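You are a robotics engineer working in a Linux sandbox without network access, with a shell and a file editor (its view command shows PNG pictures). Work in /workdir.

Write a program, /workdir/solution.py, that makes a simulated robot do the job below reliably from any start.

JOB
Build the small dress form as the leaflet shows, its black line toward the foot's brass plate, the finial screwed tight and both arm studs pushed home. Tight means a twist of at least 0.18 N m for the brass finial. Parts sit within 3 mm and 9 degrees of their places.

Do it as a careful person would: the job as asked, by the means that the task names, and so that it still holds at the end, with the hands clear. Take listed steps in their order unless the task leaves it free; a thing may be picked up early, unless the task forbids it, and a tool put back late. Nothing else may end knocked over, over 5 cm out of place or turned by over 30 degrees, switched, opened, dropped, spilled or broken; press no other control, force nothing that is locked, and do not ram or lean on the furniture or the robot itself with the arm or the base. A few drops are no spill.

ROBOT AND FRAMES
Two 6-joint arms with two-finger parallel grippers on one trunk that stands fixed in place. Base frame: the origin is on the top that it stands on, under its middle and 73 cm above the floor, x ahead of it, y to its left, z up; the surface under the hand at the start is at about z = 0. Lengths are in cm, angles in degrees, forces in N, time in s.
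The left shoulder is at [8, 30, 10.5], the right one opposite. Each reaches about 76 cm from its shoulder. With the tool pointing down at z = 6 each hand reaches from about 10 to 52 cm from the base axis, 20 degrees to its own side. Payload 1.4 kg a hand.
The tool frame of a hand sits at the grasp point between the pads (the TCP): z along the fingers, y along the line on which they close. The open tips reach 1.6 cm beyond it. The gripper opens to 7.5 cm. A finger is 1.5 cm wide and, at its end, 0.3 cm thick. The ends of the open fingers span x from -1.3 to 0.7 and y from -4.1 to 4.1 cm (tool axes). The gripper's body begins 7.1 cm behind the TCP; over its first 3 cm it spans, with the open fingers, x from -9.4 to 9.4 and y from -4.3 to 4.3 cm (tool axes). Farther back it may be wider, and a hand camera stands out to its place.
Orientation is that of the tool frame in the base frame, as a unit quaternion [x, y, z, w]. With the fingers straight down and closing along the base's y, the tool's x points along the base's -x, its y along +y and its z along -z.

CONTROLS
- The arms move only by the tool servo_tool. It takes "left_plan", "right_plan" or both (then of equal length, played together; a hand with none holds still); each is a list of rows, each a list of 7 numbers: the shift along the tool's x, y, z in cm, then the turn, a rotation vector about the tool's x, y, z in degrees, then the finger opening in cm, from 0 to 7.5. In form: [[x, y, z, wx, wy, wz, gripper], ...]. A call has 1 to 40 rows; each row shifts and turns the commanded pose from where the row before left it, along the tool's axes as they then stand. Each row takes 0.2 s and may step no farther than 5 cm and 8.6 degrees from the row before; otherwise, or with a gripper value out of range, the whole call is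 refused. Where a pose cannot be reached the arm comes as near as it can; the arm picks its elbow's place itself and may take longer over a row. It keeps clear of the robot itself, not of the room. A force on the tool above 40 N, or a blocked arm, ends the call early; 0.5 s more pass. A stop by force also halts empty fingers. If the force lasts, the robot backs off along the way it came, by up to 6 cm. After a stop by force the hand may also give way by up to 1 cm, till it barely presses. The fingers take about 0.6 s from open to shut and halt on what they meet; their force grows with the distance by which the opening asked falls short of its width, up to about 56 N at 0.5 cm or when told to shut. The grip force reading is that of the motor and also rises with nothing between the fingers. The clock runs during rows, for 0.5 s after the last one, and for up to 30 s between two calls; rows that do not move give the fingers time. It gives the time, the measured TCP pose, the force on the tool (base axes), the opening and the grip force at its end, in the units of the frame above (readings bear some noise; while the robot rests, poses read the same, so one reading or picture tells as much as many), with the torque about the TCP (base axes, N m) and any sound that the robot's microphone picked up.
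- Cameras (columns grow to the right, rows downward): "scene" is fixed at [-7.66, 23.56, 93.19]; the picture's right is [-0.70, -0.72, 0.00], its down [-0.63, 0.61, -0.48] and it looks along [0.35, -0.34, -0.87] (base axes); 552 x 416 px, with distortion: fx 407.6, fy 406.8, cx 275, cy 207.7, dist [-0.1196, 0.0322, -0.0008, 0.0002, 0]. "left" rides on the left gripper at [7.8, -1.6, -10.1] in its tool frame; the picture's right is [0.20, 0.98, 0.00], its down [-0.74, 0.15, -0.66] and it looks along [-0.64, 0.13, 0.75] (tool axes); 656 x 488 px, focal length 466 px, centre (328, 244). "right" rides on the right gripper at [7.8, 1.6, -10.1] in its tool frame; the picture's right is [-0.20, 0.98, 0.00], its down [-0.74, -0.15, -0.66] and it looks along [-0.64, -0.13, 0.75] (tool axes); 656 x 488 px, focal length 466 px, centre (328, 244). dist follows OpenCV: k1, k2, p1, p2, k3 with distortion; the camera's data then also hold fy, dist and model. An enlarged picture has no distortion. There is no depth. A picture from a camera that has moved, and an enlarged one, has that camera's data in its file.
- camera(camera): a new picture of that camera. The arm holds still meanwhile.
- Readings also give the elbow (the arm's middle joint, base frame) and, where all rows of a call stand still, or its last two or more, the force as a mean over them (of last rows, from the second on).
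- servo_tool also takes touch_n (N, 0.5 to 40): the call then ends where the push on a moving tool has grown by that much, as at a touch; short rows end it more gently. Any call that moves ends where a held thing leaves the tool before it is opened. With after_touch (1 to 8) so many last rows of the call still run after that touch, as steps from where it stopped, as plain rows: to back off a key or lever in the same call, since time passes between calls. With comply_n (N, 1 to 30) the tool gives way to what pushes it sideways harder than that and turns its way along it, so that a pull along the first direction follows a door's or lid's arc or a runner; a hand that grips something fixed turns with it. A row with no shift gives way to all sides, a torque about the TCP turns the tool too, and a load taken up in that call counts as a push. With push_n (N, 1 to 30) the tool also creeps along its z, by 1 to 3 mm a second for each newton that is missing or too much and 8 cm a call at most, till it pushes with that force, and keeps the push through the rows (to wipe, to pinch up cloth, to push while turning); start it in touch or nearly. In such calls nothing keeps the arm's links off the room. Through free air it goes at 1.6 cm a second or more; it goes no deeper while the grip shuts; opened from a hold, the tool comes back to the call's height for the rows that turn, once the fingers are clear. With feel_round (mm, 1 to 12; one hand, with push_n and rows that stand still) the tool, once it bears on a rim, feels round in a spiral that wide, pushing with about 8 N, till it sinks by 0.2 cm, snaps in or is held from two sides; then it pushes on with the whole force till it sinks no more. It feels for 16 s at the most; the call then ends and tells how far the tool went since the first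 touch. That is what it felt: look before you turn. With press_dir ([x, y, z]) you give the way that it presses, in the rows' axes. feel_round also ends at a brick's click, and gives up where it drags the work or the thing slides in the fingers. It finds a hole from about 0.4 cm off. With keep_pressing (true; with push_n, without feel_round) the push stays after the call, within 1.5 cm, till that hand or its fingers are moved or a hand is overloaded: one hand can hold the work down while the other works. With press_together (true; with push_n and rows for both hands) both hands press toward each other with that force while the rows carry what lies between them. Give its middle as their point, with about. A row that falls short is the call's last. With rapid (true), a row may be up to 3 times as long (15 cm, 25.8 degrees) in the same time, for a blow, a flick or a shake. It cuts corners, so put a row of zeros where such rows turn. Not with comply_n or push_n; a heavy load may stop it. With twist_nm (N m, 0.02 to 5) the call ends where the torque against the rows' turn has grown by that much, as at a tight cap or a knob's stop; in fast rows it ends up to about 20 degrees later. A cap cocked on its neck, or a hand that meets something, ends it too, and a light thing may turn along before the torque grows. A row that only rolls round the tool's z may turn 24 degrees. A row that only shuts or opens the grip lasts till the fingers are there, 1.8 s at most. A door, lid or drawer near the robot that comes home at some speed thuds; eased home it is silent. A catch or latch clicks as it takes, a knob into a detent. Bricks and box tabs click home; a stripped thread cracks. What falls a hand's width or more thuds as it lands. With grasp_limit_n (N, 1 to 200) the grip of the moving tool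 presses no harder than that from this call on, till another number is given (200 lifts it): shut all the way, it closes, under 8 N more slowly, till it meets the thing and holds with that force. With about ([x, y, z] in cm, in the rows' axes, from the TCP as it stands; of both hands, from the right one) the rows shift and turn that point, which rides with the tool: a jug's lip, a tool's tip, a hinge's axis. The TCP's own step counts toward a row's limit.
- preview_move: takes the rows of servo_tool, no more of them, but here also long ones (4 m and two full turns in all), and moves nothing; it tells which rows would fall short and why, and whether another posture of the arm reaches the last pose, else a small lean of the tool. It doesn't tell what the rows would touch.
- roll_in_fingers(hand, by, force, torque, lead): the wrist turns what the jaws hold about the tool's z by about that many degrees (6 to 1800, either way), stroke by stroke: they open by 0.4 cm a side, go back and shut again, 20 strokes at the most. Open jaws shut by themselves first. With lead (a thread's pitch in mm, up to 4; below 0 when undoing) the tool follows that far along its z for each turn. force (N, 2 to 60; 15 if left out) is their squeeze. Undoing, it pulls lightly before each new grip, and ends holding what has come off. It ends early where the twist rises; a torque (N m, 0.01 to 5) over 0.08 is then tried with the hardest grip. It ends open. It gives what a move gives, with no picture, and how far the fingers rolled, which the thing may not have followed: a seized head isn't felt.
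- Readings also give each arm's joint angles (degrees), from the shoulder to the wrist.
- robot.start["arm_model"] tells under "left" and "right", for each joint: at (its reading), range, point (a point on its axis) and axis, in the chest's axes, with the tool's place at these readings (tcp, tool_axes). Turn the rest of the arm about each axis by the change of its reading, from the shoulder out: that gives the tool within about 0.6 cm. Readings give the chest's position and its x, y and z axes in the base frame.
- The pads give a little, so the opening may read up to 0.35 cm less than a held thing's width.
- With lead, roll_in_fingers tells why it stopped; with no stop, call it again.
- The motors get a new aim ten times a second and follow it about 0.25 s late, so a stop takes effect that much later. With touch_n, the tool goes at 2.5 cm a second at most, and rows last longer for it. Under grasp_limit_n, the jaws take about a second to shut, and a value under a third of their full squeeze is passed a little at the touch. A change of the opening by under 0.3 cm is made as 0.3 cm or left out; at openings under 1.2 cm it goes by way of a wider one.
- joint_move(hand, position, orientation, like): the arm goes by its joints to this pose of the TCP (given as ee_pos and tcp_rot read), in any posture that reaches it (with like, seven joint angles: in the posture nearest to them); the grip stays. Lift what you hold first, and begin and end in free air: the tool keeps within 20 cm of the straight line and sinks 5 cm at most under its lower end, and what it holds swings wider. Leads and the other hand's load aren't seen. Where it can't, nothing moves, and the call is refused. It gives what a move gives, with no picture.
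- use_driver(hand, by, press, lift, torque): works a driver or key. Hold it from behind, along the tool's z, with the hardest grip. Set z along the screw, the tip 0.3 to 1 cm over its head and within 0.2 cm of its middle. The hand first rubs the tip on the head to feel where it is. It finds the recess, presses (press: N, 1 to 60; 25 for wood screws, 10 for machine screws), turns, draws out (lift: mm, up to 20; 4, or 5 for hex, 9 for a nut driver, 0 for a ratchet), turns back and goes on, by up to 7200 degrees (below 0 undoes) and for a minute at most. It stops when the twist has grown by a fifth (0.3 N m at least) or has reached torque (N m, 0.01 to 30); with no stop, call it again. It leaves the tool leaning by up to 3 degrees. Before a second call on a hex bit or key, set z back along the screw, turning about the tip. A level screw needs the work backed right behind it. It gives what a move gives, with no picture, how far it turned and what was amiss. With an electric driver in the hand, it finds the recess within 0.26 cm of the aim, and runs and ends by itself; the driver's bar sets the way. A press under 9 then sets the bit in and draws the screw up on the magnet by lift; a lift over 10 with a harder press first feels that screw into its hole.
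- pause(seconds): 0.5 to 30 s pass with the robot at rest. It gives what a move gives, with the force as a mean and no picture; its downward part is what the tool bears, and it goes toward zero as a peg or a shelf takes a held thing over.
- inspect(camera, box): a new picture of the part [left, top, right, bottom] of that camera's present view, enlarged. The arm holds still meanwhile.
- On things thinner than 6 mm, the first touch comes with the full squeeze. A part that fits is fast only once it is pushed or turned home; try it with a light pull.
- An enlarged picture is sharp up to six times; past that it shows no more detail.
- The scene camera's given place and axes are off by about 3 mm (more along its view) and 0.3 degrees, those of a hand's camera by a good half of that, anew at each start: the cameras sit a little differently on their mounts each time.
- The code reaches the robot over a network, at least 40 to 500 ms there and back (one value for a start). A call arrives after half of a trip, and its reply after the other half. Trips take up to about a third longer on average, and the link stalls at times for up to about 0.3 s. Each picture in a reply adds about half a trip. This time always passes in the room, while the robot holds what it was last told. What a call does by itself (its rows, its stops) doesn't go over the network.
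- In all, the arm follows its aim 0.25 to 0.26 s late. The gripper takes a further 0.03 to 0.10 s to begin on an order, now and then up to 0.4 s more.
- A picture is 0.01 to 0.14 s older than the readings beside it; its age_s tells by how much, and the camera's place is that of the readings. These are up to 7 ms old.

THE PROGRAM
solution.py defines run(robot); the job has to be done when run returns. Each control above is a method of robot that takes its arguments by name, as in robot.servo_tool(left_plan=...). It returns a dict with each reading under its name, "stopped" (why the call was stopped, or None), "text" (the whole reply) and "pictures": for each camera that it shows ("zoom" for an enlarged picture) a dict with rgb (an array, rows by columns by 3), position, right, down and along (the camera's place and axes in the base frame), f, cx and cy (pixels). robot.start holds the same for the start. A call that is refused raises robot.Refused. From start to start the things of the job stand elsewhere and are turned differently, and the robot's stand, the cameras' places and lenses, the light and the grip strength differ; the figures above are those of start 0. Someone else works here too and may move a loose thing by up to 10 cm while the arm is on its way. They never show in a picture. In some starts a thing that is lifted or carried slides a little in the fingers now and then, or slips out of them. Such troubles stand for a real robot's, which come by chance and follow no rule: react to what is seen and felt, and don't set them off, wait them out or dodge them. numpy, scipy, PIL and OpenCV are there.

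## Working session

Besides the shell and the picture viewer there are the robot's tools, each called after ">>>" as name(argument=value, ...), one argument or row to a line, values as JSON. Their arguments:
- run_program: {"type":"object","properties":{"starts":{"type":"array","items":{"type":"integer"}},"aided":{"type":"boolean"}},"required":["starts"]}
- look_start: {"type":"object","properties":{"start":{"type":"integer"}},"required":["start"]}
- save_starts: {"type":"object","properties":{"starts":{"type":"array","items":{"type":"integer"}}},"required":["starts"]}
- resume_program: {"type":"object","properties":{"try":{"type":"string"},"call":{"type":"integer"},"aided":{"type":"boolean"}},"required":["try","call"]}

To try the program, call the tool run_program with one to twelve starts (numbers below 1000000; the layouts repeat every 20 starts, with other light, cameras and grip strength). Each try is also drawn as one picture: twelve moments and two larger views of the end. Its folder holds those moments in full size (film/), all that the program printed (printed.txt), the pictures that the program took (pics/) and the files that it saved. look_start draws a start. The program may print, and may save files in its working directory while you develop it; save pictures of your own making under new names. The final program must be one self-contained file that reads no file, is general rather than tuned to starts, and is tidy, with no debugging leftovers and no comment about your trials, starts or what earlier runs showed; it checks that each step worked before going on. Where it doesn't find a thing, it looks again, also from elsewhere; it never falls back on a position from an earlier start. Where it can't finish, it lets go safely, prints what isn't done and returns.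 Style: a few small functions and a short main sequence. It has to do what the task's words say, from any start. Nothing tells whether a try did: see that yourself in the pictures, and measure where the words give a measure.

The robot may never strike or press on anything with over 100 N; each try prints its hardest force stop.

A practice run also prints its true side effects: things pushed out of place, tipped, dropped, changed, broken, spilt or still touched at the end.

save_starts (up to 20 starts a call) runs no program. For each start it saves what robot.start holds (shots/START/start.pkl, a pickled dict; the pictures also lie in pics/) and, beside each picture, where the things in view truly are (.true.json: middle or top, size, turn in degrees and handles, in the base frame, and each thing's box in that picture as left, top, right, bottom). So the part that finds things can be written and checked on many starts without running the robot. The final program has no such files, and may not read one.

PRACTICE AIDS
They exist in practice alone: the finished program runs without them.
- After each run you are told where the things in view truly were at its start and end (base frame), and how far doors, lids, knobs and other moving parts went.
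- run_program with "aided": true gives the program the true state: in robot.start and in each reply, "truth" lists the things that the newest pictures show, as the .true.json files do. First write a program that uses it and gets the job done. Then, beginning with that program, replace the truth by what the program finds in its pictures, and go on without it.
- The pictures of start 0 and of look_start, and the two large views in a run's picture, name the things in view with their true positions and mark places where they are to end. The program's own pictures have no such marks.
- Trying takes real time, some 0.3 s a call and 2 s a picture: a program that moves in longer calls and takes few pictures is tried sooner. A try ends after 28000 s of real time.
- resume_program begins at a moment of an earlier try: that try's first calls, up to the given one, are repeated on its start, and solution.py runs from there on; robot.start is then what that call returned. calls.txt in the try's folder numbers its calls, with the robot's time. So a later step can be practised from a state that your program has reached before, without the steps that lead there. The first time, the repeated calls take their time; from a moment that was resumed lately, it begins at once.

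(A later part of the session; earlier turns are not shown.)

```bash
cd /workdir; cat src/hand.py src/world.py
```

```text
# ---------------------------------------------------------------- taking and setting down

WEIGHTS = {"foot": 11.5, "column": 3.0, "holder": 1.5, "hip": 0.8, "finial": 0.8}
NEAR = (0.8, 0.8, 0.2, 0.6, 0.6, 4)
IN_HAND = (0.5, 0.5, 0.3, 1.5, 1.5, 1.5)
Grip = namedtuple("Grip", "arm grasp opening cost")


class Lost(Trouble):
    """A thing is not where it was believed to be."""

    def __init__(self, name):
        super().__init__(f"the {name} is not where it was")
        self.name = name


def backed(tool, distance=6.0):
    return tool @ up(-distance)


def nearby(view, place, turns=(0,), depths=(0, -0.8, 0.8)):
    """Guesses round a pose: nearer, farther and turned."""
    ray = (place[:3, 3] - view.eye) / np.linalg.norm(place[:3, 3] - view.eye)
    return [nudge(place, place[:3, 3], np.r_[depth * ray * [1, 1, 0], 0, 0, by]) for depth in depths for by in turns]


def locate(arm, name, spread=NEAR):
    """Measure a thing's place with the hand's camera, together with what it sits on or carries."""
    view, group = arm.look(), company(arm.places, name)
    name = next(iter(group))
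    before, rigid = arm.places[name], {name: np.eye(4)} if name == "foot" else group
    turns = (0,) if name in ROUND and pitch_of(before) < 45 else (0, -8, 8, -16, 16, -24, -32)[:7 if name == "foot" else 3]
    found = fit([view], joined(rigid), nearby(view, before, turns), 2, spread, rigid)
    dev_fit(view, name, found, joined(rigid), rigid)  #dev
    dev_log("locate", NF[0], name, found.score, found.seen, found.pose[:3, 3] - before[:3, 3], rotvec(found.pose @ inv(before)), quiet=True)  #dev
    if found.seen > 0.1 or not arm.held:
        if found.score + 0.1 * (name in DIM_EDGED) < 0.45:
            raise Lost(name)
        put(arm.places, group, pose(found.pose[:3, 3], rot(2, rotvec(found.pose @ inv(before))[2]) @ before[:3, :3]))
    return view


def check_hold(arm):
    """Measure how the load sits in the fingers."""
    if arm.width < 0.5:
        raise Lost(arm.held)
    view = arm.look()
    tool = arm.tool_at(view.q)
    found = fit([view], MESHES[arm.held], nearby(view, tool @ arm.hold, depths=(0, -0.4, 0.4)), 1, IN_HAND, (arm.held,))
    dev_fit(view, arm.held, found)  #dev
    dev_log("hold", NF[0], arm.held, found.score, found.seen, arm.width, found.pose[:3, 3] - (tool @ arm.hold)[:3, 3], rotvec(found.pose @ inv(tool @ arm.hold)), quiet=True)  #dev
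    if found.score > 0.4:
        arm.hold = inv(tool) @ found.pose


def look_down_at(arm, name, tool):
    """Locate a thing from higher up than a flat grip would see it."""
    heading, point = np.degrees(np.arctan2(tool[1, 2], tool[0, 2])), arm.places[name][:3, 3] + [0, 0, 2]
    tools = np.array([backed(tool_pose(point, heading + by, tilt), distance)
                      for tilt in (40, 30, 20) for distance in (8, 11, 14) for by in (0, 15, -15)])
    for tool in tools[arm.fits(tools, room=1.5)][:1]:
        arm.travel(tool)
        locate(arm, name)


def close_on(grip, name):
    arm = grip.arm
    rest(arm.other)
    arm.jaws(grip.opening)
    if name == "column":
        look_down_at(arm, name, arm.places[name] @ grip.grasp)
    arm.travel(backed(arm.places[name] @ grip.grasp))
    locate(arm, name)
    tool = arm.places[name] @ grip.grasp
    arm.settle(backed(tool, 3), backed(tool, 1.5), 0.35)
    if name in STUDS:
        locate(arm, name)
        tool = arm.places[name] @ grip.grasp
    arm.settle(backed(tool, 1.5), tool, 0.18)
    dev_log("at", (inv(tool) @ arm.tool)[:3, 3], rotvec(inv(tool) @ arm.tool), arm.bias, quiet=True)  #dev
    shut_on(arm, name)
    arm.hold[1, 3] = inv(grip.grasp)[1, 3]


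def shut_on(arm, name):
    """Shut gently first, so that a thing that is not caught squarely is not flung away."""
    arm.jaws(0, 6)
    arm.jaws(0)
    dev_log("shut", name, arm.width, quiet=True)  #dev
    arm.load = company(arm.places, name) if name == "holder" else {name: np.eye(4)}
    arm.held, arm.hold, arm.weight = name, inv(arm.tool) @ arm.places[name], WEIGHTS.get(name, 0.3)
    arm.force[2] = -arm.weight
    for member in arm.load:
        del arm.places[member]


def pin_holder(arm, keep_off):
    """Press the holder to the table with shut fingertips, if that can be done clear of the other hand's poses."""
    x, y, heading, tilt = RANDOM.uniform((-4, -5, 0, -25), (4, 5, 360, 48), (4000, 4)).T
    tools = arm.places["holder"] @ backed(tool_pose(np.c_[x, y, np.full(len(x), 0.8)], heading, tilt), 1.6)
    costs = strain(arm, up(np.array([1, 5])) @ tools[:, None], 0, ()) + np.abs(tilt) / 50
    good = np.flatnonzero(costs < np.inf)
    for tool in keep_off:
        apart = arm.apart(arm.joints(tools[good])[0], arm.other.joints(tool)[0], 0)
        costs[good] += np.where(apart > 2, 6 / apart.clip(1, 8), np.inf)
    dev_log("pin", costs.min(), (costs < np.inf).sum(), quiet=True)  #dev
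    if costs.min() < np.inf:
        tool = tools[costs.argmin()]
        arm.jaws(0)
        arm.travel(up(5) @ tool)
        arm.go((up(1) @ tool, 0, 4))
        arm.trim()
        arm.go((tool, 0, 3), (tool, (0, 0, -8), 6))
        return arm


def unpin(arm):
    if arm.force[2] < 0:
        arm.go((arm.aim, 0, 5), (up(5) @ arm.aim, 0, 5))
        rest(arm)


def pull(arm, name, attempt):
    """Rock a part outward while the other hand watches the holder, or after two attempts pins it.

    If the holder comes along, it is pushed back. Returns how far the part has come out."""
    def seat():
        with suppress(Lost):
            locate(eye, "holder", IN_HAND)
        return arm.places["holder"] @ RACKED[name]

    part, axis = arm.tool @ arm.hold, arm.places["holder"][:3, :3] @ RACKED[name][:3, 2].round()
    pivot = part[:3, 3] + axis
    level = nudge(arm.aim, pivot, np.r_[0, 0, 0, np.degrees(np.cross(part[:3, 2], axis))])
    way = [level, pose(4 * axis) @ level, pose(4 * axis + [0, 0, 6]) @ level]
    watch = "holder", pivot, lambda sights: 4 * np.abs(sights @ axis), way
    eye = attempt > 1 and pin_holder(arm.other, way[:2]) or vantage([arm.other], *watch) or arm
    rocks = (2, 3, 4.5)[attempt % 3] * np.array([(1, 0), (0, 1), (-1, 0), (0, -1), (0, 0)]) @ part[:3, :2].T
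    first = seat()
    for stage in range(4):
        arm.go(*[(nudge(level, pivot, np.r_[0.25 * (5 * stage + k) * axis, rock]), (0, 0, -1), 3)
                 for k, rock in enumerate(rocks, 1)])
        moved = (seat() - first)[:3, 3] @ axis
        drawn = (arm.tool @ arm.hold - part)[:3, 3] @ axis - moved
        dev_log("drawn", name, eye.hand, drawn, "moved", moved, quiet=True)  #dev
        if drawn > 2.8:
            break
        if moved > 0.8 and drawn < 1.4:
            arm.go((pose(drawn * axis) @ level, 0, 8))
            break
    unpin(arm.other)
    put(arm.places, company(arm.places, "holder"), settled("holder", arm.places["holder"]))
    return drawn


def draw_out(grip, name):
    """Ease a part out of the light holder. A grip too far in pinches the holder as well; one too far out slips off."""
    arm, racked = grip.arm, company(grip.arm.places, name)[name]
    out, drawn, empty = 0.3, 0.0, 0
    for attempt in range(9):
        if not arm.held:
            close_on(grip._replace(grasp=up(out) @ grip.grasp), name)
        if arm.width > 0.5:
            out, drawn = out + 0.15, drawn + pull(arm, name, attempt - empty)
        else:
            out, drawn, empty = out - 0.2, 0.0, empty + 1
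        if empty == 3:
            raise Lost(name)
        if drawn > 2.4:
            return
        if drawn < 0.8:
            let_go(arm, grip.opening, arm.places["holder"] @ racked)
            arm.go((backed(arm.aim), 0, 5))
            drawn = 0.0
    raise Trouble(f"the {name} does not come out of the holder")


def take(grip, name):
    arm = grip.arm
    if name in RACKED and "holder" in company(arm.places, name):
        draw_out(grip, name)
    else:
        close_on(grip, name)
    arm.go((up(1) @ arm.aim, 0, 4), (up(3.5 if name == "column" else 6) @ arm.aim, 0, 5))
    check_hold(arm)


def let_go(arm, opening, place):
    arm.go((arm.aim, (0, 0, -arm.weight), 2))
    arm.jaws(opening)
    put(arm.places, arm.load, place)
    arm.force[2] += arm.weight
    arm.held, arm.weight = None, 0.0


def unrolled(name, grasp):
    """The grasp for setting down: a stud's is turned about its axis until the fingers open level."""
    roll = np.degrees(np.arctan(grasp[0, 1] / grasp[1, 1])) if name in STUDS and abs(grasp[2, 1]) < 0.7 else 0
    return pose(rotation=rot(2, roll)) @ grasp


def set_down(grip, place):
    arm, name = grip.arm, grip.arm.held
    arm.hold = inv(unrolled(name, inv(arm.hold)))
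    tool = place @ inv(arm.hold)
    arm.travel(up(6) @ tool)
    arm.go((up(1.5) @ tool, 0, 4))
    arm.trim()
    arm.go((tool, 0, 4), (up(-0.1) @ tool, (0, 0, -arm.weight - 1), 3))
    let_go(arm, arm.width + 0.7, settled(name, arm.tool @ arm.hold))
    arm.jaws(grip.opening)
    arm.go((backed(tool), 0, 5))
    locate(arm, name)


def outlook(arm, name, point, awkward, keep_off=(), cut_off=(), count=12000):
    """The cost and posture of the best place for a hand's camera to see a point on a thing.

    awkward rates the directions of sight; keep_off holds tool poses that the other arm is going to take,
    cut_off postures to which there is no way."""
    azimuth, dip, roll, distance = RANDOM.uniform((0, 10, 0, 20), (360, 68, 360, 52), (count, 4)).T
    sights = rot(2, azimuth) @ rot(1, 90 + dip)
    cameras = pose(point - sights[:, :, 2] * distance[:, None], sights @ rot(2, roll) @ rot(0, -14))
    q, reach = arm.joints(cameras @ inv(arm.mount))
    cost = awkward(sights[:, :, 2]) + np.abs(dip - 32) / 20 + distance / 12 + np.abs(q - arm.posture).max(1) / 200
    for posture in cut_off:
        cost[np.abs(q - posture)[:, :3].max(1) < 25] = np.inf
    good = np.flatnonzero((reach > 8) & (cost < 10))
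    good = good[arm.room(q[good], 7.5, alone=True) > 3]
    for tool in keep_off:
        good = good[arm.apart(q[good], arm.other.joints(tool)[0], 7.5) > 7]
    for k in good[np.argsort(cost[good])]:
        if not behind_things(arm.places, cameras[k, :3, 3], point[None], company(arm.places, name))[0]:
            return cost[k], q[k]
    return np.inf, None


def vantage(arms, *wish):
    """Take the hand with the best outlook there; returns its arm, or None if neither has one."""
    cut_off = []
    for count in (25000, 100000, 100000, 100000):
        options = [(*outlook(arm, *wish, cut_off=cut_off, count=count), arm) for arm in arms]
        cost, q, arm = min(options, key=lambda option: option[0])
        dev_log("NO vantage" if q is None else "vantage", arm.hand, wish[0], cost, q, quiet=True)  #dev
        if q is None:
            continue
        if arm.other in arms:
            rest(arm.other)
        with suppress(OutOfReach):
            arm.travel(arm.tool_at(q))
            arm.jaws(7.5)
            return arm
        cut_off.append(q)


def watching(worker, mouth, tools):
    """The wish to see a mouth on the form across the line of sight of the hand that works there in these poses."""
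    point = apply(mouth, [0, 0, 1])[0]
    along = unit(point - (tools[0] @ worker.mount)[:3, 3])
    return "foot", point, lambda sights: 3 * np.abs(sights @ along) + 6 * (sights @ mouth[:3, 2]).clip(0), tools


def find_line(cell, name):
    """Look at a slice's long side until it is clear where its black line is; returns whether it is."""
    for _ in range(4):
        place = cell.places[name]
        arm = vantage(cell.arms, name, place[:3, 3] + [0, 0, 1], lambda sights: 14 * (1 - np.abs(sights @ place[:3, 1]))**2)
        if not arm:
            break
        view = locate(arm, name)
        place = cell.places[name]
        turned = place @ pose([0, 2 * BLOCKS[name][0][1], 0], rot(2, 180))
        front_shows = apply(inv(place), view.eye)[0, 1] < 0
        vote = line_vote(view, name, place) if front_shows else -line_vote(view, name, turned)
        dev_log("line", name, front_shows, vote, OPT[-1:] and OPT[-1][0][0], quiet=vote > 0)  #dev
        if vote > 0:
            return True
        if vote < 0:
            cell.places[name] = turned
    return False


def triangulate(views, places, point, least=0.36, through=()):
    """How some things have moved together, from several views, each trusted across its line of sight to a point."""
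    mesh, guess = joined({name: pose(-point) @ place for name, place in places.items()}), pose(point)
    stiffness, pull = np.diag(1 / np.square(IN_HAND)), np.zeros(6)
    for whole in views:
        view = copy(whole)
        view.blocked = lambda eye, points, skip: whole.blocked(eye, points, skip) | (cdist(points, [point])[:, 0] > 8)
        found = fit([view], mesh, nearby(view, guess, depths=(0, -0.7, 0.7)), 1.6, IN_HAND, (*places, *through))
        step = np.r_[found.pose[:3, 3] - point, rotvec(found.pose)]
        dev_fit(view, next(iter(places)), found, mesh, (*places, *through))  #dev
        dev_log("  tri", NF[0], next(iter(places)), found.score, found.seen, step, quiet=True)  #dev
        if found.score > least:
            along = np.outer(*[unit(point - view.eye)] * 2)
            trust = block_diag((np.eye(3) - along) / 0.05**2 + along / 0.5**2, (np.eye(3) - along) / 2**2 + along / 0.6**2)
            stiffness, pull = stiffness + trust, pull + trust @ step
    if not pull.any():
        raise Lost(next(iter(places)))
    return nudge(np.eye(4), point, np.linalg.solve(stiffness, pull))


def stack(places):
    """The column with what is on it, or the bare foot."""
    return {name: places[name] for name in list(company(places, "foot"))[1:] or ["foot"]}


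def tie(view, places):
    """Correct a view's camera by where it shows things whose places are trusted."""
    point = next(iter(places.values()))[:3, 3]
    view.camera = pose(point - apply(triangulate([view], places, point), point)[0]) @ view.camera


def both_views(arm):
    """Views through both hands' cameras, tied together by the load, whose hold is measured anew."""
    if arm.width < 0.5:
        raise Lost(arm.held)
    own, other, load = arm.look(), arm.other.look(), arm.tool @ arm.hold
    load = triangulate([own], {arm.held: load}, load[:3, 3]) @ load
    arm.hold = inv(arm.tool) @ load
    with suppress(Lost):
        tie(other, {arm.held: load})
    return own, other


def line_up(arm, mouth):
    """Where a mouth on the form really is."""
    return triangulate(both_views(arm), stack(arm.places), mouth[:3, 3], 0.32) @ mouth


# ---------------------------------------------------------------- the work cell

MAST = np.array([(-0.3 * max(z - 8, 0), 0, z, 5.5 if z < 9 else 3) for z in range(2, 66, 3)])
TABLE_CELLS = np.array([(x, y, 1.0) for x in range(2, 69, 6) for y in range(-66, 67, 6)
                        if 7 < np.hypot(x - 6, abs(y) - 30) < 64 and np.hypot(x, y) > 6])


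class Cell:
    """The robot's arms, its scene camera and where the things are believed to be."""

    def __init__(self, robot):
        self.robot, self.places = robot, {}
        self.top, self.holder_place, self.fallen, self.twists = None, None, set(), []
        self.left, self.right = self.arms = [Arm(robot, hand, self.places) for hand in ("left", "right")]
        self.left.other, self.right.other = self.right, self.left
        self.scene = View(robot.camera(camera="scene")["pictures"]["scene"], self.blocked)

    def blocked(self, eye, points, skip):
        hidden = near_sight_lines(eye, points, MAST[:, :3], MAST[:, 3]).any(0)
        return hidden | self.left.hides(eye, points) | self.right.hides(eye, points) | behind_things(
            self.places, eye, points, skip)

    def overview(self, points, zoom=5):
        """One large scene picture, put together from enlarged tiles round the points at one exposure."""
        wide = View(self.robot.camera(camera="scene")["pictures"]["scene"], self.blocked)
        size, view = np.array(wide.rgb.shape[1::-1]), copy(wide)
        view.f, view.centre, view.bend = zoom * view.f, 0.56 * zoom * size, (0, 0)
        view.rgb = np.zeros((*(2 * view.centre[::-1]).astype(int), 3), np.uint8)
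        around = (points[:, None] + [(x, y, z) for x in (-6, 6) for y in (-6, 6) for z in (-1, 3)]).reshape(-1, 3)
        for tile in np.unique(wide.project(around[wide.frames(around)]) // (size / zoom), axis=0):
            corners = np.clip([tile * size / zoom - 9, (tile + 1) * size / zoom + 9], 0, size).astype(int)
            part = View(self.robot.inspect(camera="scene", box=corners.ravel().tolist())["pictures"]["zoom"])
            pixels = RANDOM.uniform(0.1, 0.9, (2000, 2)) * size
            before = sample(wide.rgb, wide.project(part.on_level(pixels, 0)))
            gain = np.median((before + 1.0) / (sample(part.rgb, pixels) + 1.0), 0)
            ratio = view.f / part.f
            cv2.warpAffine((part.rgb * gain).clip(0, 255).astype(np.uint8),
                           np.c_[ratio * np.eye(2), view.centre - ratio * part.centre],
                           view.rgb.shape[1::-1], view.rgb, borderMode=cv2.BORDER_TRANSPARENT)
        return view


def rise(arm):
    """Straight up from the start pose with narrow fingers, as tall things may stand close by."""
    arm.opening, start, azimuth = 1.0, arm.aim, arm.posture[0]
    pivot, tilts, legs = apply(start, [0.6, 0, -8])[0], np.arange(0, 60, 0.5), []
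    for height in range(2, 21, 2):
        swings = rot(2, azimuth) @ rot(1, -tilts) @ rot(2, -azimuth)
        tools = pose(pivot + [0, 0, height], swings) @ pose(-pivot) @ start
        legs.append((tools[np.argmax(arm.joints(tools)[1] > 2)], 0, 1))
    arm.go(*legs)


def stand_aside(arm, eye, points):
    """Take a high posture that hides few of the points from the eye."""
    outward = 1 if arm.hand == "left" else -1
    postures = np.array([(outward * yaw, *bends, 0, 0) for yaw in range(0, 136, 15)
                         for bends in ((-72, 150, 5), (-45, 105, 15), (-20, 110, 60), (20, 70, 70), (45, 75, 0))], float)
    postures = postures[arm.room(postures) > 3]
    hidden = [arm.hides(eye, points, q).sum() + np.abs(q - arm.posture).max() / 100 for q in postures]
    if hidden:
        arm.travel(arm.tool_at(postures[np.argmin(hidden)]))


def rest(arm):
    """Fold an arm back, out of the other one's way."""
    outward = 1 if arm.hand == "left" else -1
    postures = np.array([(outward * yaw, -50, 120, 10, 0, 0) for yaw in (25, 45, 5, 70, -10, 100, 125)], float)
    posture = postures[np.argmax(arm.room(postures, alone=True) > 4)]
    if np.abs(posture - arm.posture).max() > 5:
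        arm.travel(arm.tool_at(posture))
```

```bash
cd /workdir; cat src/stud.py
```

```text
# ---------------------------------------------------------------- the finial

TIGHT = 0.26
BEARING = (0, 0, -6)


def orbit_of(arm, place):
    """Grasps of the finial all round its axis, as far as the arm gets in one clockwise sweep."""
    radial = np.degrees(np.arctan2(*(place[:3, 3] - BASE[arm.hand])[1::-1])) - heading_of(place)
    grasps = np.array([grasp_of("finial", radial + by, 62, behind=-0.7, height=1.9) for by in range(70, -71, -5)])
    good = arm.fits(place @ grasps, spare=12, opening=5.5, skip=tuple(SEATS), alone=True)
    runs = np.split(np.arange(len(good)), np.flatnonzero(np.diff(good)) + 1)
    return grasps[max(runs, key=lambda run: good[run].sum())] if good.any() else grasps[:0]


def start_finial(cell):
    """Set the finial on the column's thread and give it the first turn."""
    arm, top = fetch(cell, "finial"), cell.places["foot"] @ up(26.8)

    def at(tip, height, by):
        return pose(tip[:3, 3], top[:3, :3]) @ pose([0, 0, height], rot(2, by)) @ inv(arm.hold)

    def sight():
        tip = line_up(arm, top)
        dev_log("finial on", (arm.tool @ arm.hold - tip)[:3, 3], quiet=True)  #dev
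        return tip, (arm.tool @ arm.hold - tip)[:3, 3]

    turns = np.arange(50, -61, -5)
    turns = turns[arm.joints(at(top, 1.4, turns))[1] > 8]
    rest(arm.other)
    arm.travel(at(top, 2.5, 0))
    vantage([arm.other], *watching(arm, top, at(top, 0, [turns[0], 0, turns[-1]])))
    for attempt in range(12):
        arm.go((at(top, 1, turns[0]), 0, 5))
        tip, aside = sight()[0], 0.12 * (attempt > 1) * rot(2, 137 * attempt)[:, 0]
        for _ in range(3):
            aim = pose(aside) @ tip
            arm.settle(at(aim, 1.2, turns[0]), at(aim, 0.3, turns[0]), 0.08)
            tip, miss = sight()
            if np.hypot(*(miss - aside)[:2]) < 0.1:
                break
        arm.go((at(aim, -0.3, turns[0]), 0, 4), (at(aim, -0.5, turns[0]), (0, 0, -2.5), 4))
        if sight()[1][2] < -0.15:
            arm.go(*[(at(aim, -0.5, by), (0, 0, -3.5), 2) for by in turns])
            if sight()[1][2] < -0.38:
                let_go(arm, 5.5, top @ up(-0.6))
                return arm.go((backed(arm.aim, 3), 0, 4))
        arm.go((up(1.5) @ arm.aim, 0, 4))
    raise Trouble("the finial does not take the thread")


def go_to_finial(cell):
    """Bring the better placed hand round the finial, to the end of its sweep; returns the arm and the sweep's grasps."""
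    finial = cell.places["finial"]
    arm = max(cell.arms, key=lambda arm: len(orbit_of(arm, finial)))
    grasps = orbit_of(arm, finial)
    rest(arm.other)
    arm.jaws(5.5)
    arm.travel(up(2) @ finial @ backed(grasps[len(grasps) // 2], 2))
    arm.go(*[(finial @ grasp, 0, 1) for grasp in grasps[len(grasps) // 2:]])
    return arm, grasps


def sweep_back(arm, finial, grasps):
    """Go back round the finial with open fingers; returns its place as seen from both ends of the sweep."""
    first = arm.look()
    arm.go(*[(finial @ grasp, 0, 1) for grasp in grasps[::-1]])
    moved = triangulate([first, arm.look()], {"finial": finial}, finial[:3, 3])
    return pose((moved @ finial)[:3, 3], finial[:3, :3])


def screw_in(cell, arm, axis, grasps):
    """One clockwise stroke, bearing down to keep the foot still; at each halt, the twist beyond the free thread's."""
    arm.settle(up(0.5) @ axis @ grasps[0], axis @ grasps[0], 0.3)
    arm.jaws(0)
    arm.go((arm.aim, BEARING, 3))
    at, gain = 0, 0
    while at < len(grasps) - 1:
        part = axis @ grasps[at + 1:at + (3 if gain > 0.1 else 7)]
        arm.go(*[(tool, BEARING, 1) for tool in part], (part[-1], BEARING, 3))
        at, twist = at + len(part), arm.reply[arm.hand + "_moment"][2]
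        gain = twist - np.median([free for near, free in cell.twists[:36] if abs(near - at) < 5] or 0.1)
        cell.twists.append((at, twist))
        yield gain


def tighten_finial(cell):
    """Screw the finial down until the twist is well above what is asked, or so high that the whole foot turns."""
    arm, grasps = go_to_finial(cell)
    axis, front = cell.places["finial"], -cell.places["foot"][:3, 1]
    watch = "foot", apply(cell.places["foot"], [0, -2, 2])[0], lambda sights: 2 + 2 * sights @ front
    watcher = vantage([arm.other], *watch, axis @ grasps[::3])

    def foot_heading():
        if watcher:
            locate(watcher, "foot")
        return heading_of(cell.places["foot"])

    heading, gains, tight = foot_heading(), [0, 0], False
    for _ in range(700 // len(grasps)):
        axis = sweep_back(arm, axis, grasps)
        n = len(gains)  #dev
        for gain in screw_in(cell, arm, axis, grasps):
            gains.append(gain)
            steady = np.mean(gains[-3:])
            tight = steady > TIGHT or gain > TIGHT + 0.09 or steady > 0.15 and wrap(foot_heading() - heading) < -5
            if tight:
                break
        dev_log("stroke", axis[:3, 3], np.array(gains[n:]), cell.twists[-1][1], arm.width, truly(cell, "foot") if RAW and (tight or gain > 0.1) else "", quiet=True)  #dev
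        arm.go((nudge(arm.aim, axis[:3, 3], np.array([0, 0, 0, 0, 0, 4.0 * tight])), 0, 3))
        arm.jaws(5.5)
        if tight:
            foot_heading()
            cell.places["finial"] = cell.places["foot"] @ up(SEATS["finial"])
            return arm.go((backed(arm.aim, 3), 0, 4))
    raise Trouble("the finial does not come tight")


# ---------------------------------------------------------------- the arm studs

STUD_LEAN = 12
SPINS = np.arange(-60, 61, 10)
# Ways to work a stud in: down, aside and lean.
WIGGLE = [(0, 0, (0, -6)), (0, 0, (5, -2)), (0, 0, (-5, -2)), (-0.4, 0, (0, -2)), (0, 0.5, (0, -2)),
          (0, -0.5, (0, -2)), (0, 0, (0, -2))]
PRESSERS = np.array([pose([0, 0, PIN + 0.25 + abs(slant) / 100], rot(2, roll) @ rot(1, 180 - slant)) @ pose([-0.1, 0, -1.55])
                     for roll in range(0, 360, 6) for slant in range(-24, 25, 4)])


def stud_holes(cell):
    """Each stud's hole; the first is on the left arm's side."""
    return dict(zip(STUDS[::-1], sorted(cell.places["shoulder"] @ STUD_HOLES, key=lambda hole: -hole[1, 3])))


def spin_costs(arm, hole, grasp):
    """How awkward it is to start a stud with a grasp, for each turn of the hand about the hole's axis."""
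    leaning = hole @ pose([(0, 0, -1.6), (0, 0, -1), (0, 0, 3), (-2.5, 0, 3)], rot(1, [-6, STUD_LEAN, 0, 0]))
    tools = leaning @ (pose(rotation=rot(2, SPINS)) @ grasp)[:, None]
    return 2 * strain(arm, tools, 3.5, ("shoulder", "bust", "neck", *STUDS)) + np.abs(SPINS) / 200


def starting_grips(cell, hole):
    return [grip for arm in cell.arms for tilt in (56, 45, 32)
            for grip in stud_grips(arm, 0, tilt, spin_costs(arm, hole, stud_grasp(0, tilt)).min())]


def bare_hole(views, hole, least=0.8):
    """Where the views that face a stud hole show it; None if they show no hole."""
    views = [view for view in views if unit(view.eye - hole[:3, 3]) @ hole[:3, 2] > 0.4]
    with suppress(Lost):
        return pose((triangulate(views, {"hole": hole}, hole[:3, 3], least, (*SEATS, *STUDS)) @ hole)[:3, 3], hole[:3, :3])


def sight_hole(arm, hole):
    """Look past the stud in the hand at its hole."""
    tool = hole @ up(2.5) @ inv(arm.hold)
    arm.go((pose(2.5 * (tool @ arm.mount)[:3, 1]) @ tool, 0, 6))
    views = both_views(arm)
    with suppress(Lost):
        hole = pose((triangulate(views, stack(arm.places), hole[:3, 3]) @ hole)[:3, 3], hole[:3, :3])
    seen = bare_hole(views[:1], hole, 0.68)
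    return hole if seen is None else seen


def start_stud(cell, name, hole):
    """Get a stud far enough into its hole to stay: lean it, slide it down over the hole and work it in."""
    arm = fetch(cell, name, starting_grips(cell, hole))
    arm.hold = arm.hold @ pose(rotation=rot(2, -SPINS[spin_costs(arm, hole, inv(arm.hold)).argmin()]))

    def leg(height, down=0.0, side=0.0, lean=(0, 0), push=0.0, rows=4):
        return mouth @ pose([down, side, height], turn([*lean, 0])) @ inv(arm.hold), -push * mouth[:3, 2], rows

    def caught():
        heights = []
        for down in (1, -1):
            arm.go(leg(-1.3, down, 0, (0, -2), 1.5, 7))
            heights.append((arm.tool @ arm.hold - mouth)[2, 3])
        arm.go(leg(-1.3, 0, 0, (0, -2), 1.5))
        miss = (inv(line_up(arm, hole)) @ arm.tool @ arm.hold)[:3, 3]
        dev_log("caught", np.array(heights), miss, true_studs(cell), quiet=True)  #dev
        return np.ptp(heights) < 0.22 and abs(np.mean(heights) - 0.05) < 0.4 and np.hypot(*miss[:2]) < 0.5

    mouth = hole
    rest(arm.other)
    arm.travel(leg(3, -2)[0])
    vantage([arm.other], *watching(arm, hole, [leg(3, -2)[0], leg(-1.8)[0], leg(1, lean=(0, STUD_LEAN))[0]]))
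    for aside in (0, 0, 0.2, -0.2, 0, 0.4, -0.4, 0):
        mouth, leaning = sight_hole(arm, hole) @ pose([0, aside, 0]), (0, STUD_LEAN)
        arm.settle(leg(1.5, -0.5, 0, leaning)[0], leg(0.6, -0.5, 0, leaning)[0])
        dev_log("hole", (inv(hole) @ mouth)[:3, 3], true_studs(cell), quiet=True)  #dev
        mouth = mouth @ up(-(inv(hole) @ mouth)[2, 3])
        arm.go(leg(-1, -0.5, 0, leaning, 1, 7), leg(-1.1, 0.8, 0, leaning, 1.5, 9),
               leg(-1.3, 0.4, 0, (3, 6), 1.5), leg(-1.5, 0.1, 0, (-3, 0), 2))
        wiggle = [leg(-1.8, *way, 3) for way in WIGGLE]
        arm.go(*wiggle)
        dev_log("stud pushed", (inv(mouth) @ arm.tool @ arm.hold)[:3, 3], true_studs(cell), quiet=True)  #dev
        if caught() or caught():
            arm.go(*wiggle, leg(-1.3, -0.1, 0, (0, -2), 0.5))
            arm.go((arm.tool, 0, 3))
            let_go(arm, 3.5, hole @ up(-0.4))
            return arm.go((pose(3.5 * hole[:3, 2]) @ arm.aim, 0, 6))
        arm.go(leg(2, rows=6))
    raise Trouble(f"{name} does not go into its hole")


def best_presser(arm, hole):
    """The grip in line with a hole under which the arm's joints bend least when it presses."""
    tools = hole @ up(np.array([-2.6, 3.6])) @ PRESSERS[:, None]
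    q, reach = arm.joints(tools)
    good = np.flatnonzero(reach.min(1) > 6)
    moved = forward(arm.hand, q[good, :1] + 0.01 * np.eye(7, 6, -1)) @ [0, 0, 1.6, 1]
    levers = (moved[:, 1:] - moved[:, :1]) @ hole[:, 2] / np.radians(0.01)
    costs = (levers**2 / arm.GAINS).sum(1) / 10 + (1 - reach[good].min(1) / 15).clip(0)
    for k in np.argsort(costs)[:10]:
        if strain(arm, tools[good[k], None], 3.6, ("shoulder", "bust", *STUDS))[0] < np.inf:
            return Grip(arm, PRESSERS[good[k]], 3.6, costs[k])
    return Grip(arm, None, 0, np.inf)


def sight_stud(arm, name, stud, hole):
    """Where a stud sits in its hole, or with no name where one would sit if it were sunk flush."""
    view, face = arm.look(), stud @ up(PIN + 0.25)
    bare = bare_hole([view], hole if name else face)
    if bare is None and name:
        moved = triangulate([view], {name: stud}, face[:3, 3], 0, SEATS)
        return pose((moved @ face - face)[:3, 3]) @ stud
    if name:
        arm.places[name] = settled(name, hole @ up(4))
        raise Lost(name)
    return stud if bare is None else bare @ up(-PIN - 0.25)


def face_hole(arm, hole, name):
    """Bring a hand before the stud in a hole, or shut before the bare hole; returns its poses at the touch and at the end."""
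    home, grip = hole @ up(-PIN if name else -PIN - 0.25), best_presser(arm, hole)
    if grip.grasp is None:
        raise Trouble(f"the {arm.hand} hand cannot press on the form's side")
    stud = arm.places.get(name, home)
    arm.jaws(grip.opening if name else 0)
    arm.travel(hole @ up(3.6) @ grip.grasp)
    for distance in (3, 2):
        arm.go((stud @ up(distance) @ grip.grasp, 0, 4))
        stud = sight_stud(arm, name, stud, hole)
    arm.settle(stud @ up(1.7) @ grip.grasp, stud @ up(0 if name else 0.6) @ grip.grasp)
    return stud @ grip.grasp, stud @ up((inv(stud) @ home)[2, 3]) @ grip.grasp


def press_studs(cell, force):
    """Squeeze the form between both hands, which pushes the studs in it home."""
    holes = list(stud_holes(cell).values())
    names = [name if name in company(cell.places, "foot") else None for name in stud_holes(cell)]
    rest(cell.right)
    hands = [(arm, hole[:3, 2], *face_hole(arm, hole, name)) for arm, hole, name in zip(cell.arms, holes, names)]
    for arm in cell.arms:
        arm.jaws(0)
    for step, share in enumerate((*np.linspace(0, 1, 11), *np.linspace(0.87, 0, 8))):
        for arm, outward, touch, home in hands[::(-1)**step]:
            arm.go((between(touch, home, [min(step / 6, 1)])[0], -force * share * outward, 3))
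        dev_log("press", share, [((arm.tool - home)[:3, 3] @ holes[0][:3, :3], round(arm.reply[arm.hand + "_contact_force"] @ outward)) for arm, outward, touch, home in hands], quiet=True)  #dev
    for arm, name in zip(cell.arms, names):
        if name:
            arm.jaws(3.6)
    for arm, outward, _, home in hands:
        arm.go((pose(5 * outward) @ home, 0, 6))


def crown(places):
    """The dark and the brass part on top of the form."""
    return {name: places[name] for name in ("neck plate", "finial")}


def stands_out(cell, name):
    """How far a stud is from home, as seen from the form's front or back."""
    home = stud_holes(cell)[name] @ up(-PIN)
    arm = vantage(cell.arms, "foot", home[:3, 3] + [0, 0, 2], lambda sights: 9 * np.abs(sights @ home[:3, 2] + 0.1))
    if not arm:
        raise Trouble(f"no place to look at {name} from")
    view = arm.look()
    tie(view, crown(cell.places))
    spread = (*(0.08 + 0.8 * np.abs(home[:3, 2])), 2, 2, 2)
    found = fit([view], MESHES[name], [home @ up(0.4)], 1.2, spread, (name,))
    dev_fit(view, name, found)  #dev
    dev_log("stands out", NF[0], name, found.score, (inv(home) @ found.pose)[:3, 3], true_studs(cell), quiet=True)  #dev
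    if found.score < 0.35:
        raise Trouble(f"cannot see how far {name} is in")
    return (inv(home) @ found.pose)[2, 3]


def fit_stud(cell, name):
    hole = stud_holes(cell)[name]
    if name not in company(cell.places, "foot"):
        start_stud(cell, name, hole)
    for force in (29, 34, 37):
        press_studs(cell, force)
        left = stands_out(cell, name)
        cell.places[name] = hole @ up(min(left, 1.2) * (left > 0.4) - PIN)
        if left <= 0.4:
            return
    raise Trouble(f"{name} does not go home")
```

```bash
cd /workdir; for s in 54 55 56 57 68; do echo == $s; grep -n -E "PREVIEW|move stud|^.*way |site|TROUBLE|trouble" runs/047_start$s/log.txt | cut -c1-260 | head -14; done
```

```text
== 54
72:site 5.90 [30.  2.] -102.00
639:move stud 2 right 1.00 1.53 inf [ 17.36 -13.5 ]
656:PREVIEW right hand would fall short: row 3, 4 (row 3: the arm would meet the other arm; short by 1.2 cm and 0.0 degrees; no clear posture 
657:TROUBLE 1 1852 2653.50 the right arm cannot go that way < fit_stud start_stud fetch bring set_down go play
662:TROUBLE 2 1870 2681.50 the right arm cannot reach along that line < fit_stud start_stud sight_hole go course
664:TROUBLE 3 1884 2704.70 the right arm cannot reach along that line < fit_stud start_stud sight_hole go course
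666:TROUBLE 4 1897 2723.20 right arm: stopped in row 21 (right hand): the arm was blocked (forearm on something outside); the commanded pose is now the measured one < fit_stud start_stud travel play
668:TROUBLE 5 1904 2729.00 the right arm cannot reach along that line < recover come_clear go course
669:TROUBLE 6 1911 2734.60 the right arm cannot reach along that line < recover come_clear go course
== 55
59:site 5.88 [18.  0.] -96.00
576:move stud 1 right 1.00 1.45 inf [ 31.05 -12.24]
593:PREVIEW right hand would fall short: row 8, 9, 10 (row 8: the arm would meet the other arm; short by 1.1 cm and 2.0 degrees; no clear post
594:way [[-13.83   1.4  107.58  72.67  -0.54  71.86]
596:PREVIEW right hand would fall short: row 12, 13, 14 (row 12: the arm would meet the other arm; short by 1.3 cm and 3.0 degrees; no clear p
597:way [[-13.35   2.47 108.57  71.97  -0.26  72.35]
600:PREVIEW right hand would fall short: row 18, 19, 20, 21 (row 18: the arm would meet the other arm; short by 0.7 cm and 1.0 degrees; no cle
601:way [[-13.24   2.49 108.53  71.99  -0.26  72.46]
604:TROUBLE 1 1691 1880.40 the right arm cannot go that way < fit_stud start_stud fetch bring set_down travel travel travel play
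606:TROUBLE 2 1705 1901.80 the right arm cannot reach along that line < fit_stud start_stud sight_hole go course
608:TROUBLE 3 1718 1918.90 right arm: stopped in row 36 (right hand): the arm was blocked (hand on something outside); the commanded pose is now the measured one < fit_stud start_stud travel play
609:TROUBLE 4 1725 1922.30 the right arm cannot reach along that line < recover come_clear go course
610:TROUBLE 5 1732 1925.70 the right arm cannot reach along that line < recover come_clear go course
611:TROUBLE 6 1739 1929.10 the right arm cannot reach along that line < recover come_clear go course
== 56
151:site 5.57 [20. -2.] 96.00
541:TROUBLE 1 1105 1541.90 the neck plate is not where it was < thread join line_up both_views triangulate
553:TROUBLE 2 1156 1592.60 right arm: stopped in row 27 (right hand): the held thing left the tool; the commanded pose is now the measured one < thread join travel play
729:move stud 1 right 1.00 1.56 inf [ 29.39 -30.53]
804:move stud 2 right 1.00 1.36 inf [ 30.44 -10.85]
820:PREVIEW right hand would fall short: row 13, 14, 15, 16 (row 13: the arm would meet the other arm; short by 2.5 cm and 2.0 degrees; no cle
821:way [[ 12.51  -6.17 118.75  70.76  14.25 -80.88]
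824:PREVIEW right hand would fall short: row 22, 23, 24 (row 22: the arm would meet the other arm; short by 2.4 cm and 2.0 degrees; no clear p
825:way [[ 11.86  -6.12 119.61  70.31  13.69 -81.44]
828:PREVIEW right hand would fall short: row 15, 16, 17 (row 15: the arm would meet the other arm; short by 2.4 cm and 3.0 degrees; no clear p
829:way [[ 11.85  -6.07 119.61  70.25  13.69 -81.46]
832:TROUBLE 3 2172 2635.20 the right arm cannot go that way < fit_stud start_stud fetch bring set_down travel travel travel play
834:TROUBLE 4 2185 2652.80 right arm: stopped in row 22 (right hand): the arm was blocked (forearm on the other arm); the commanded pose is now the measured one < fit_stud start_stud travel play
835:TROUBLE 5 2196 2658.90 the right arm cannot reach along that line < recover come_clear go course
== 57
138:site 6.13 [28. -2.] -108.00
712:move stud 2 right 1.00 1.55 inf [19.94  6.81]
729:PREVIEW right hand would fall short: row 18, 19 (row 18: the arm would meet the other arm; short by 1.4 cm and 1.0 degrees; no clear postu
730:way [[ 31.01  11.33  95.85  73.09   3.33 -41.13]
733:PREVIEW right hand would fall short: row 19, 20 (row 19: the arm would meet the other arm; short by 1.5 cm and 1.0 degrees; no clear postu
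734:way [[ 30.4   12.36  97.17  72.1    3.39 -41.64]
737:PREVIEW right hand would fall short: row 20, 21 (row 20: the arm would meet the other arm; short by 1.6 cm and 1.0 degrees; no clear postu
738:way [[ 30.35  12.36  97.21  71.94   3.37 -41.53]
741:TROUBLE 1 1902 2221.20 the right arm cannot go that way < fit_stud start_stud fetch bring set_down travel travel travel play
746:TROUBLE 2 1914 2241.00 the right arm cannot reach along that line < fit_stud start_stud sight_hole go course
747:TROUBLE 3 1922 2244.40 no free way for the right arm < fit_stud start_stud travel route
749:TROUBLE 4 1933 2259.30 right arm: stopped in row 40 (right hand): the arm was blocked (forearm on something outside); the commanded pose is now the measured one < fit_stud start_stud travel play
753:TROUBLE 5 1949 2284.40 the right arm cannot reach along that line < fit_stud start_stud sight_hole go course
755:TROUBLE 6 1956 2286.70 the right arm cannot reach along that line < recover come_clear go course
== 68
65:site 5.79 [28. -2.] 102.00
619:move stud 2 right 1.00 1.45 inf [ 18.13 -14.79]
637:PREVIEW right hand would fall short: row 9, 10, 11, 12 (row 9: the arm would meet the other arm; short by 1.1 cm and 1.0 degrees; no clear
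638:way [[ 14.41  22.67  81.32  75.27  -0.63 -59.94]
640:PREVIEW right hand would fall short: row 12, 13, 14, 15 (row 12: the arm would meet the other arm; short by 0.9 cm and 1.0 degrees; no cle
641:way [[ 14.25  24.    82.69  74.3   -0.57 -60.48]
644:PREVIEW right hand would fall short: row 19, 20, 21 (row 19: the arm would meet the other arm; short by 2.9 cm and 3.0 degrees; no clear p
645:way [[ 14.21  23.95  82.8   74.09  -0.51 -60.52]
648:TROUBLE 1 1795 2204.70 the right arm cannot go that way < fit_stud start_stud fetch bring set_down travel travel travel play
```

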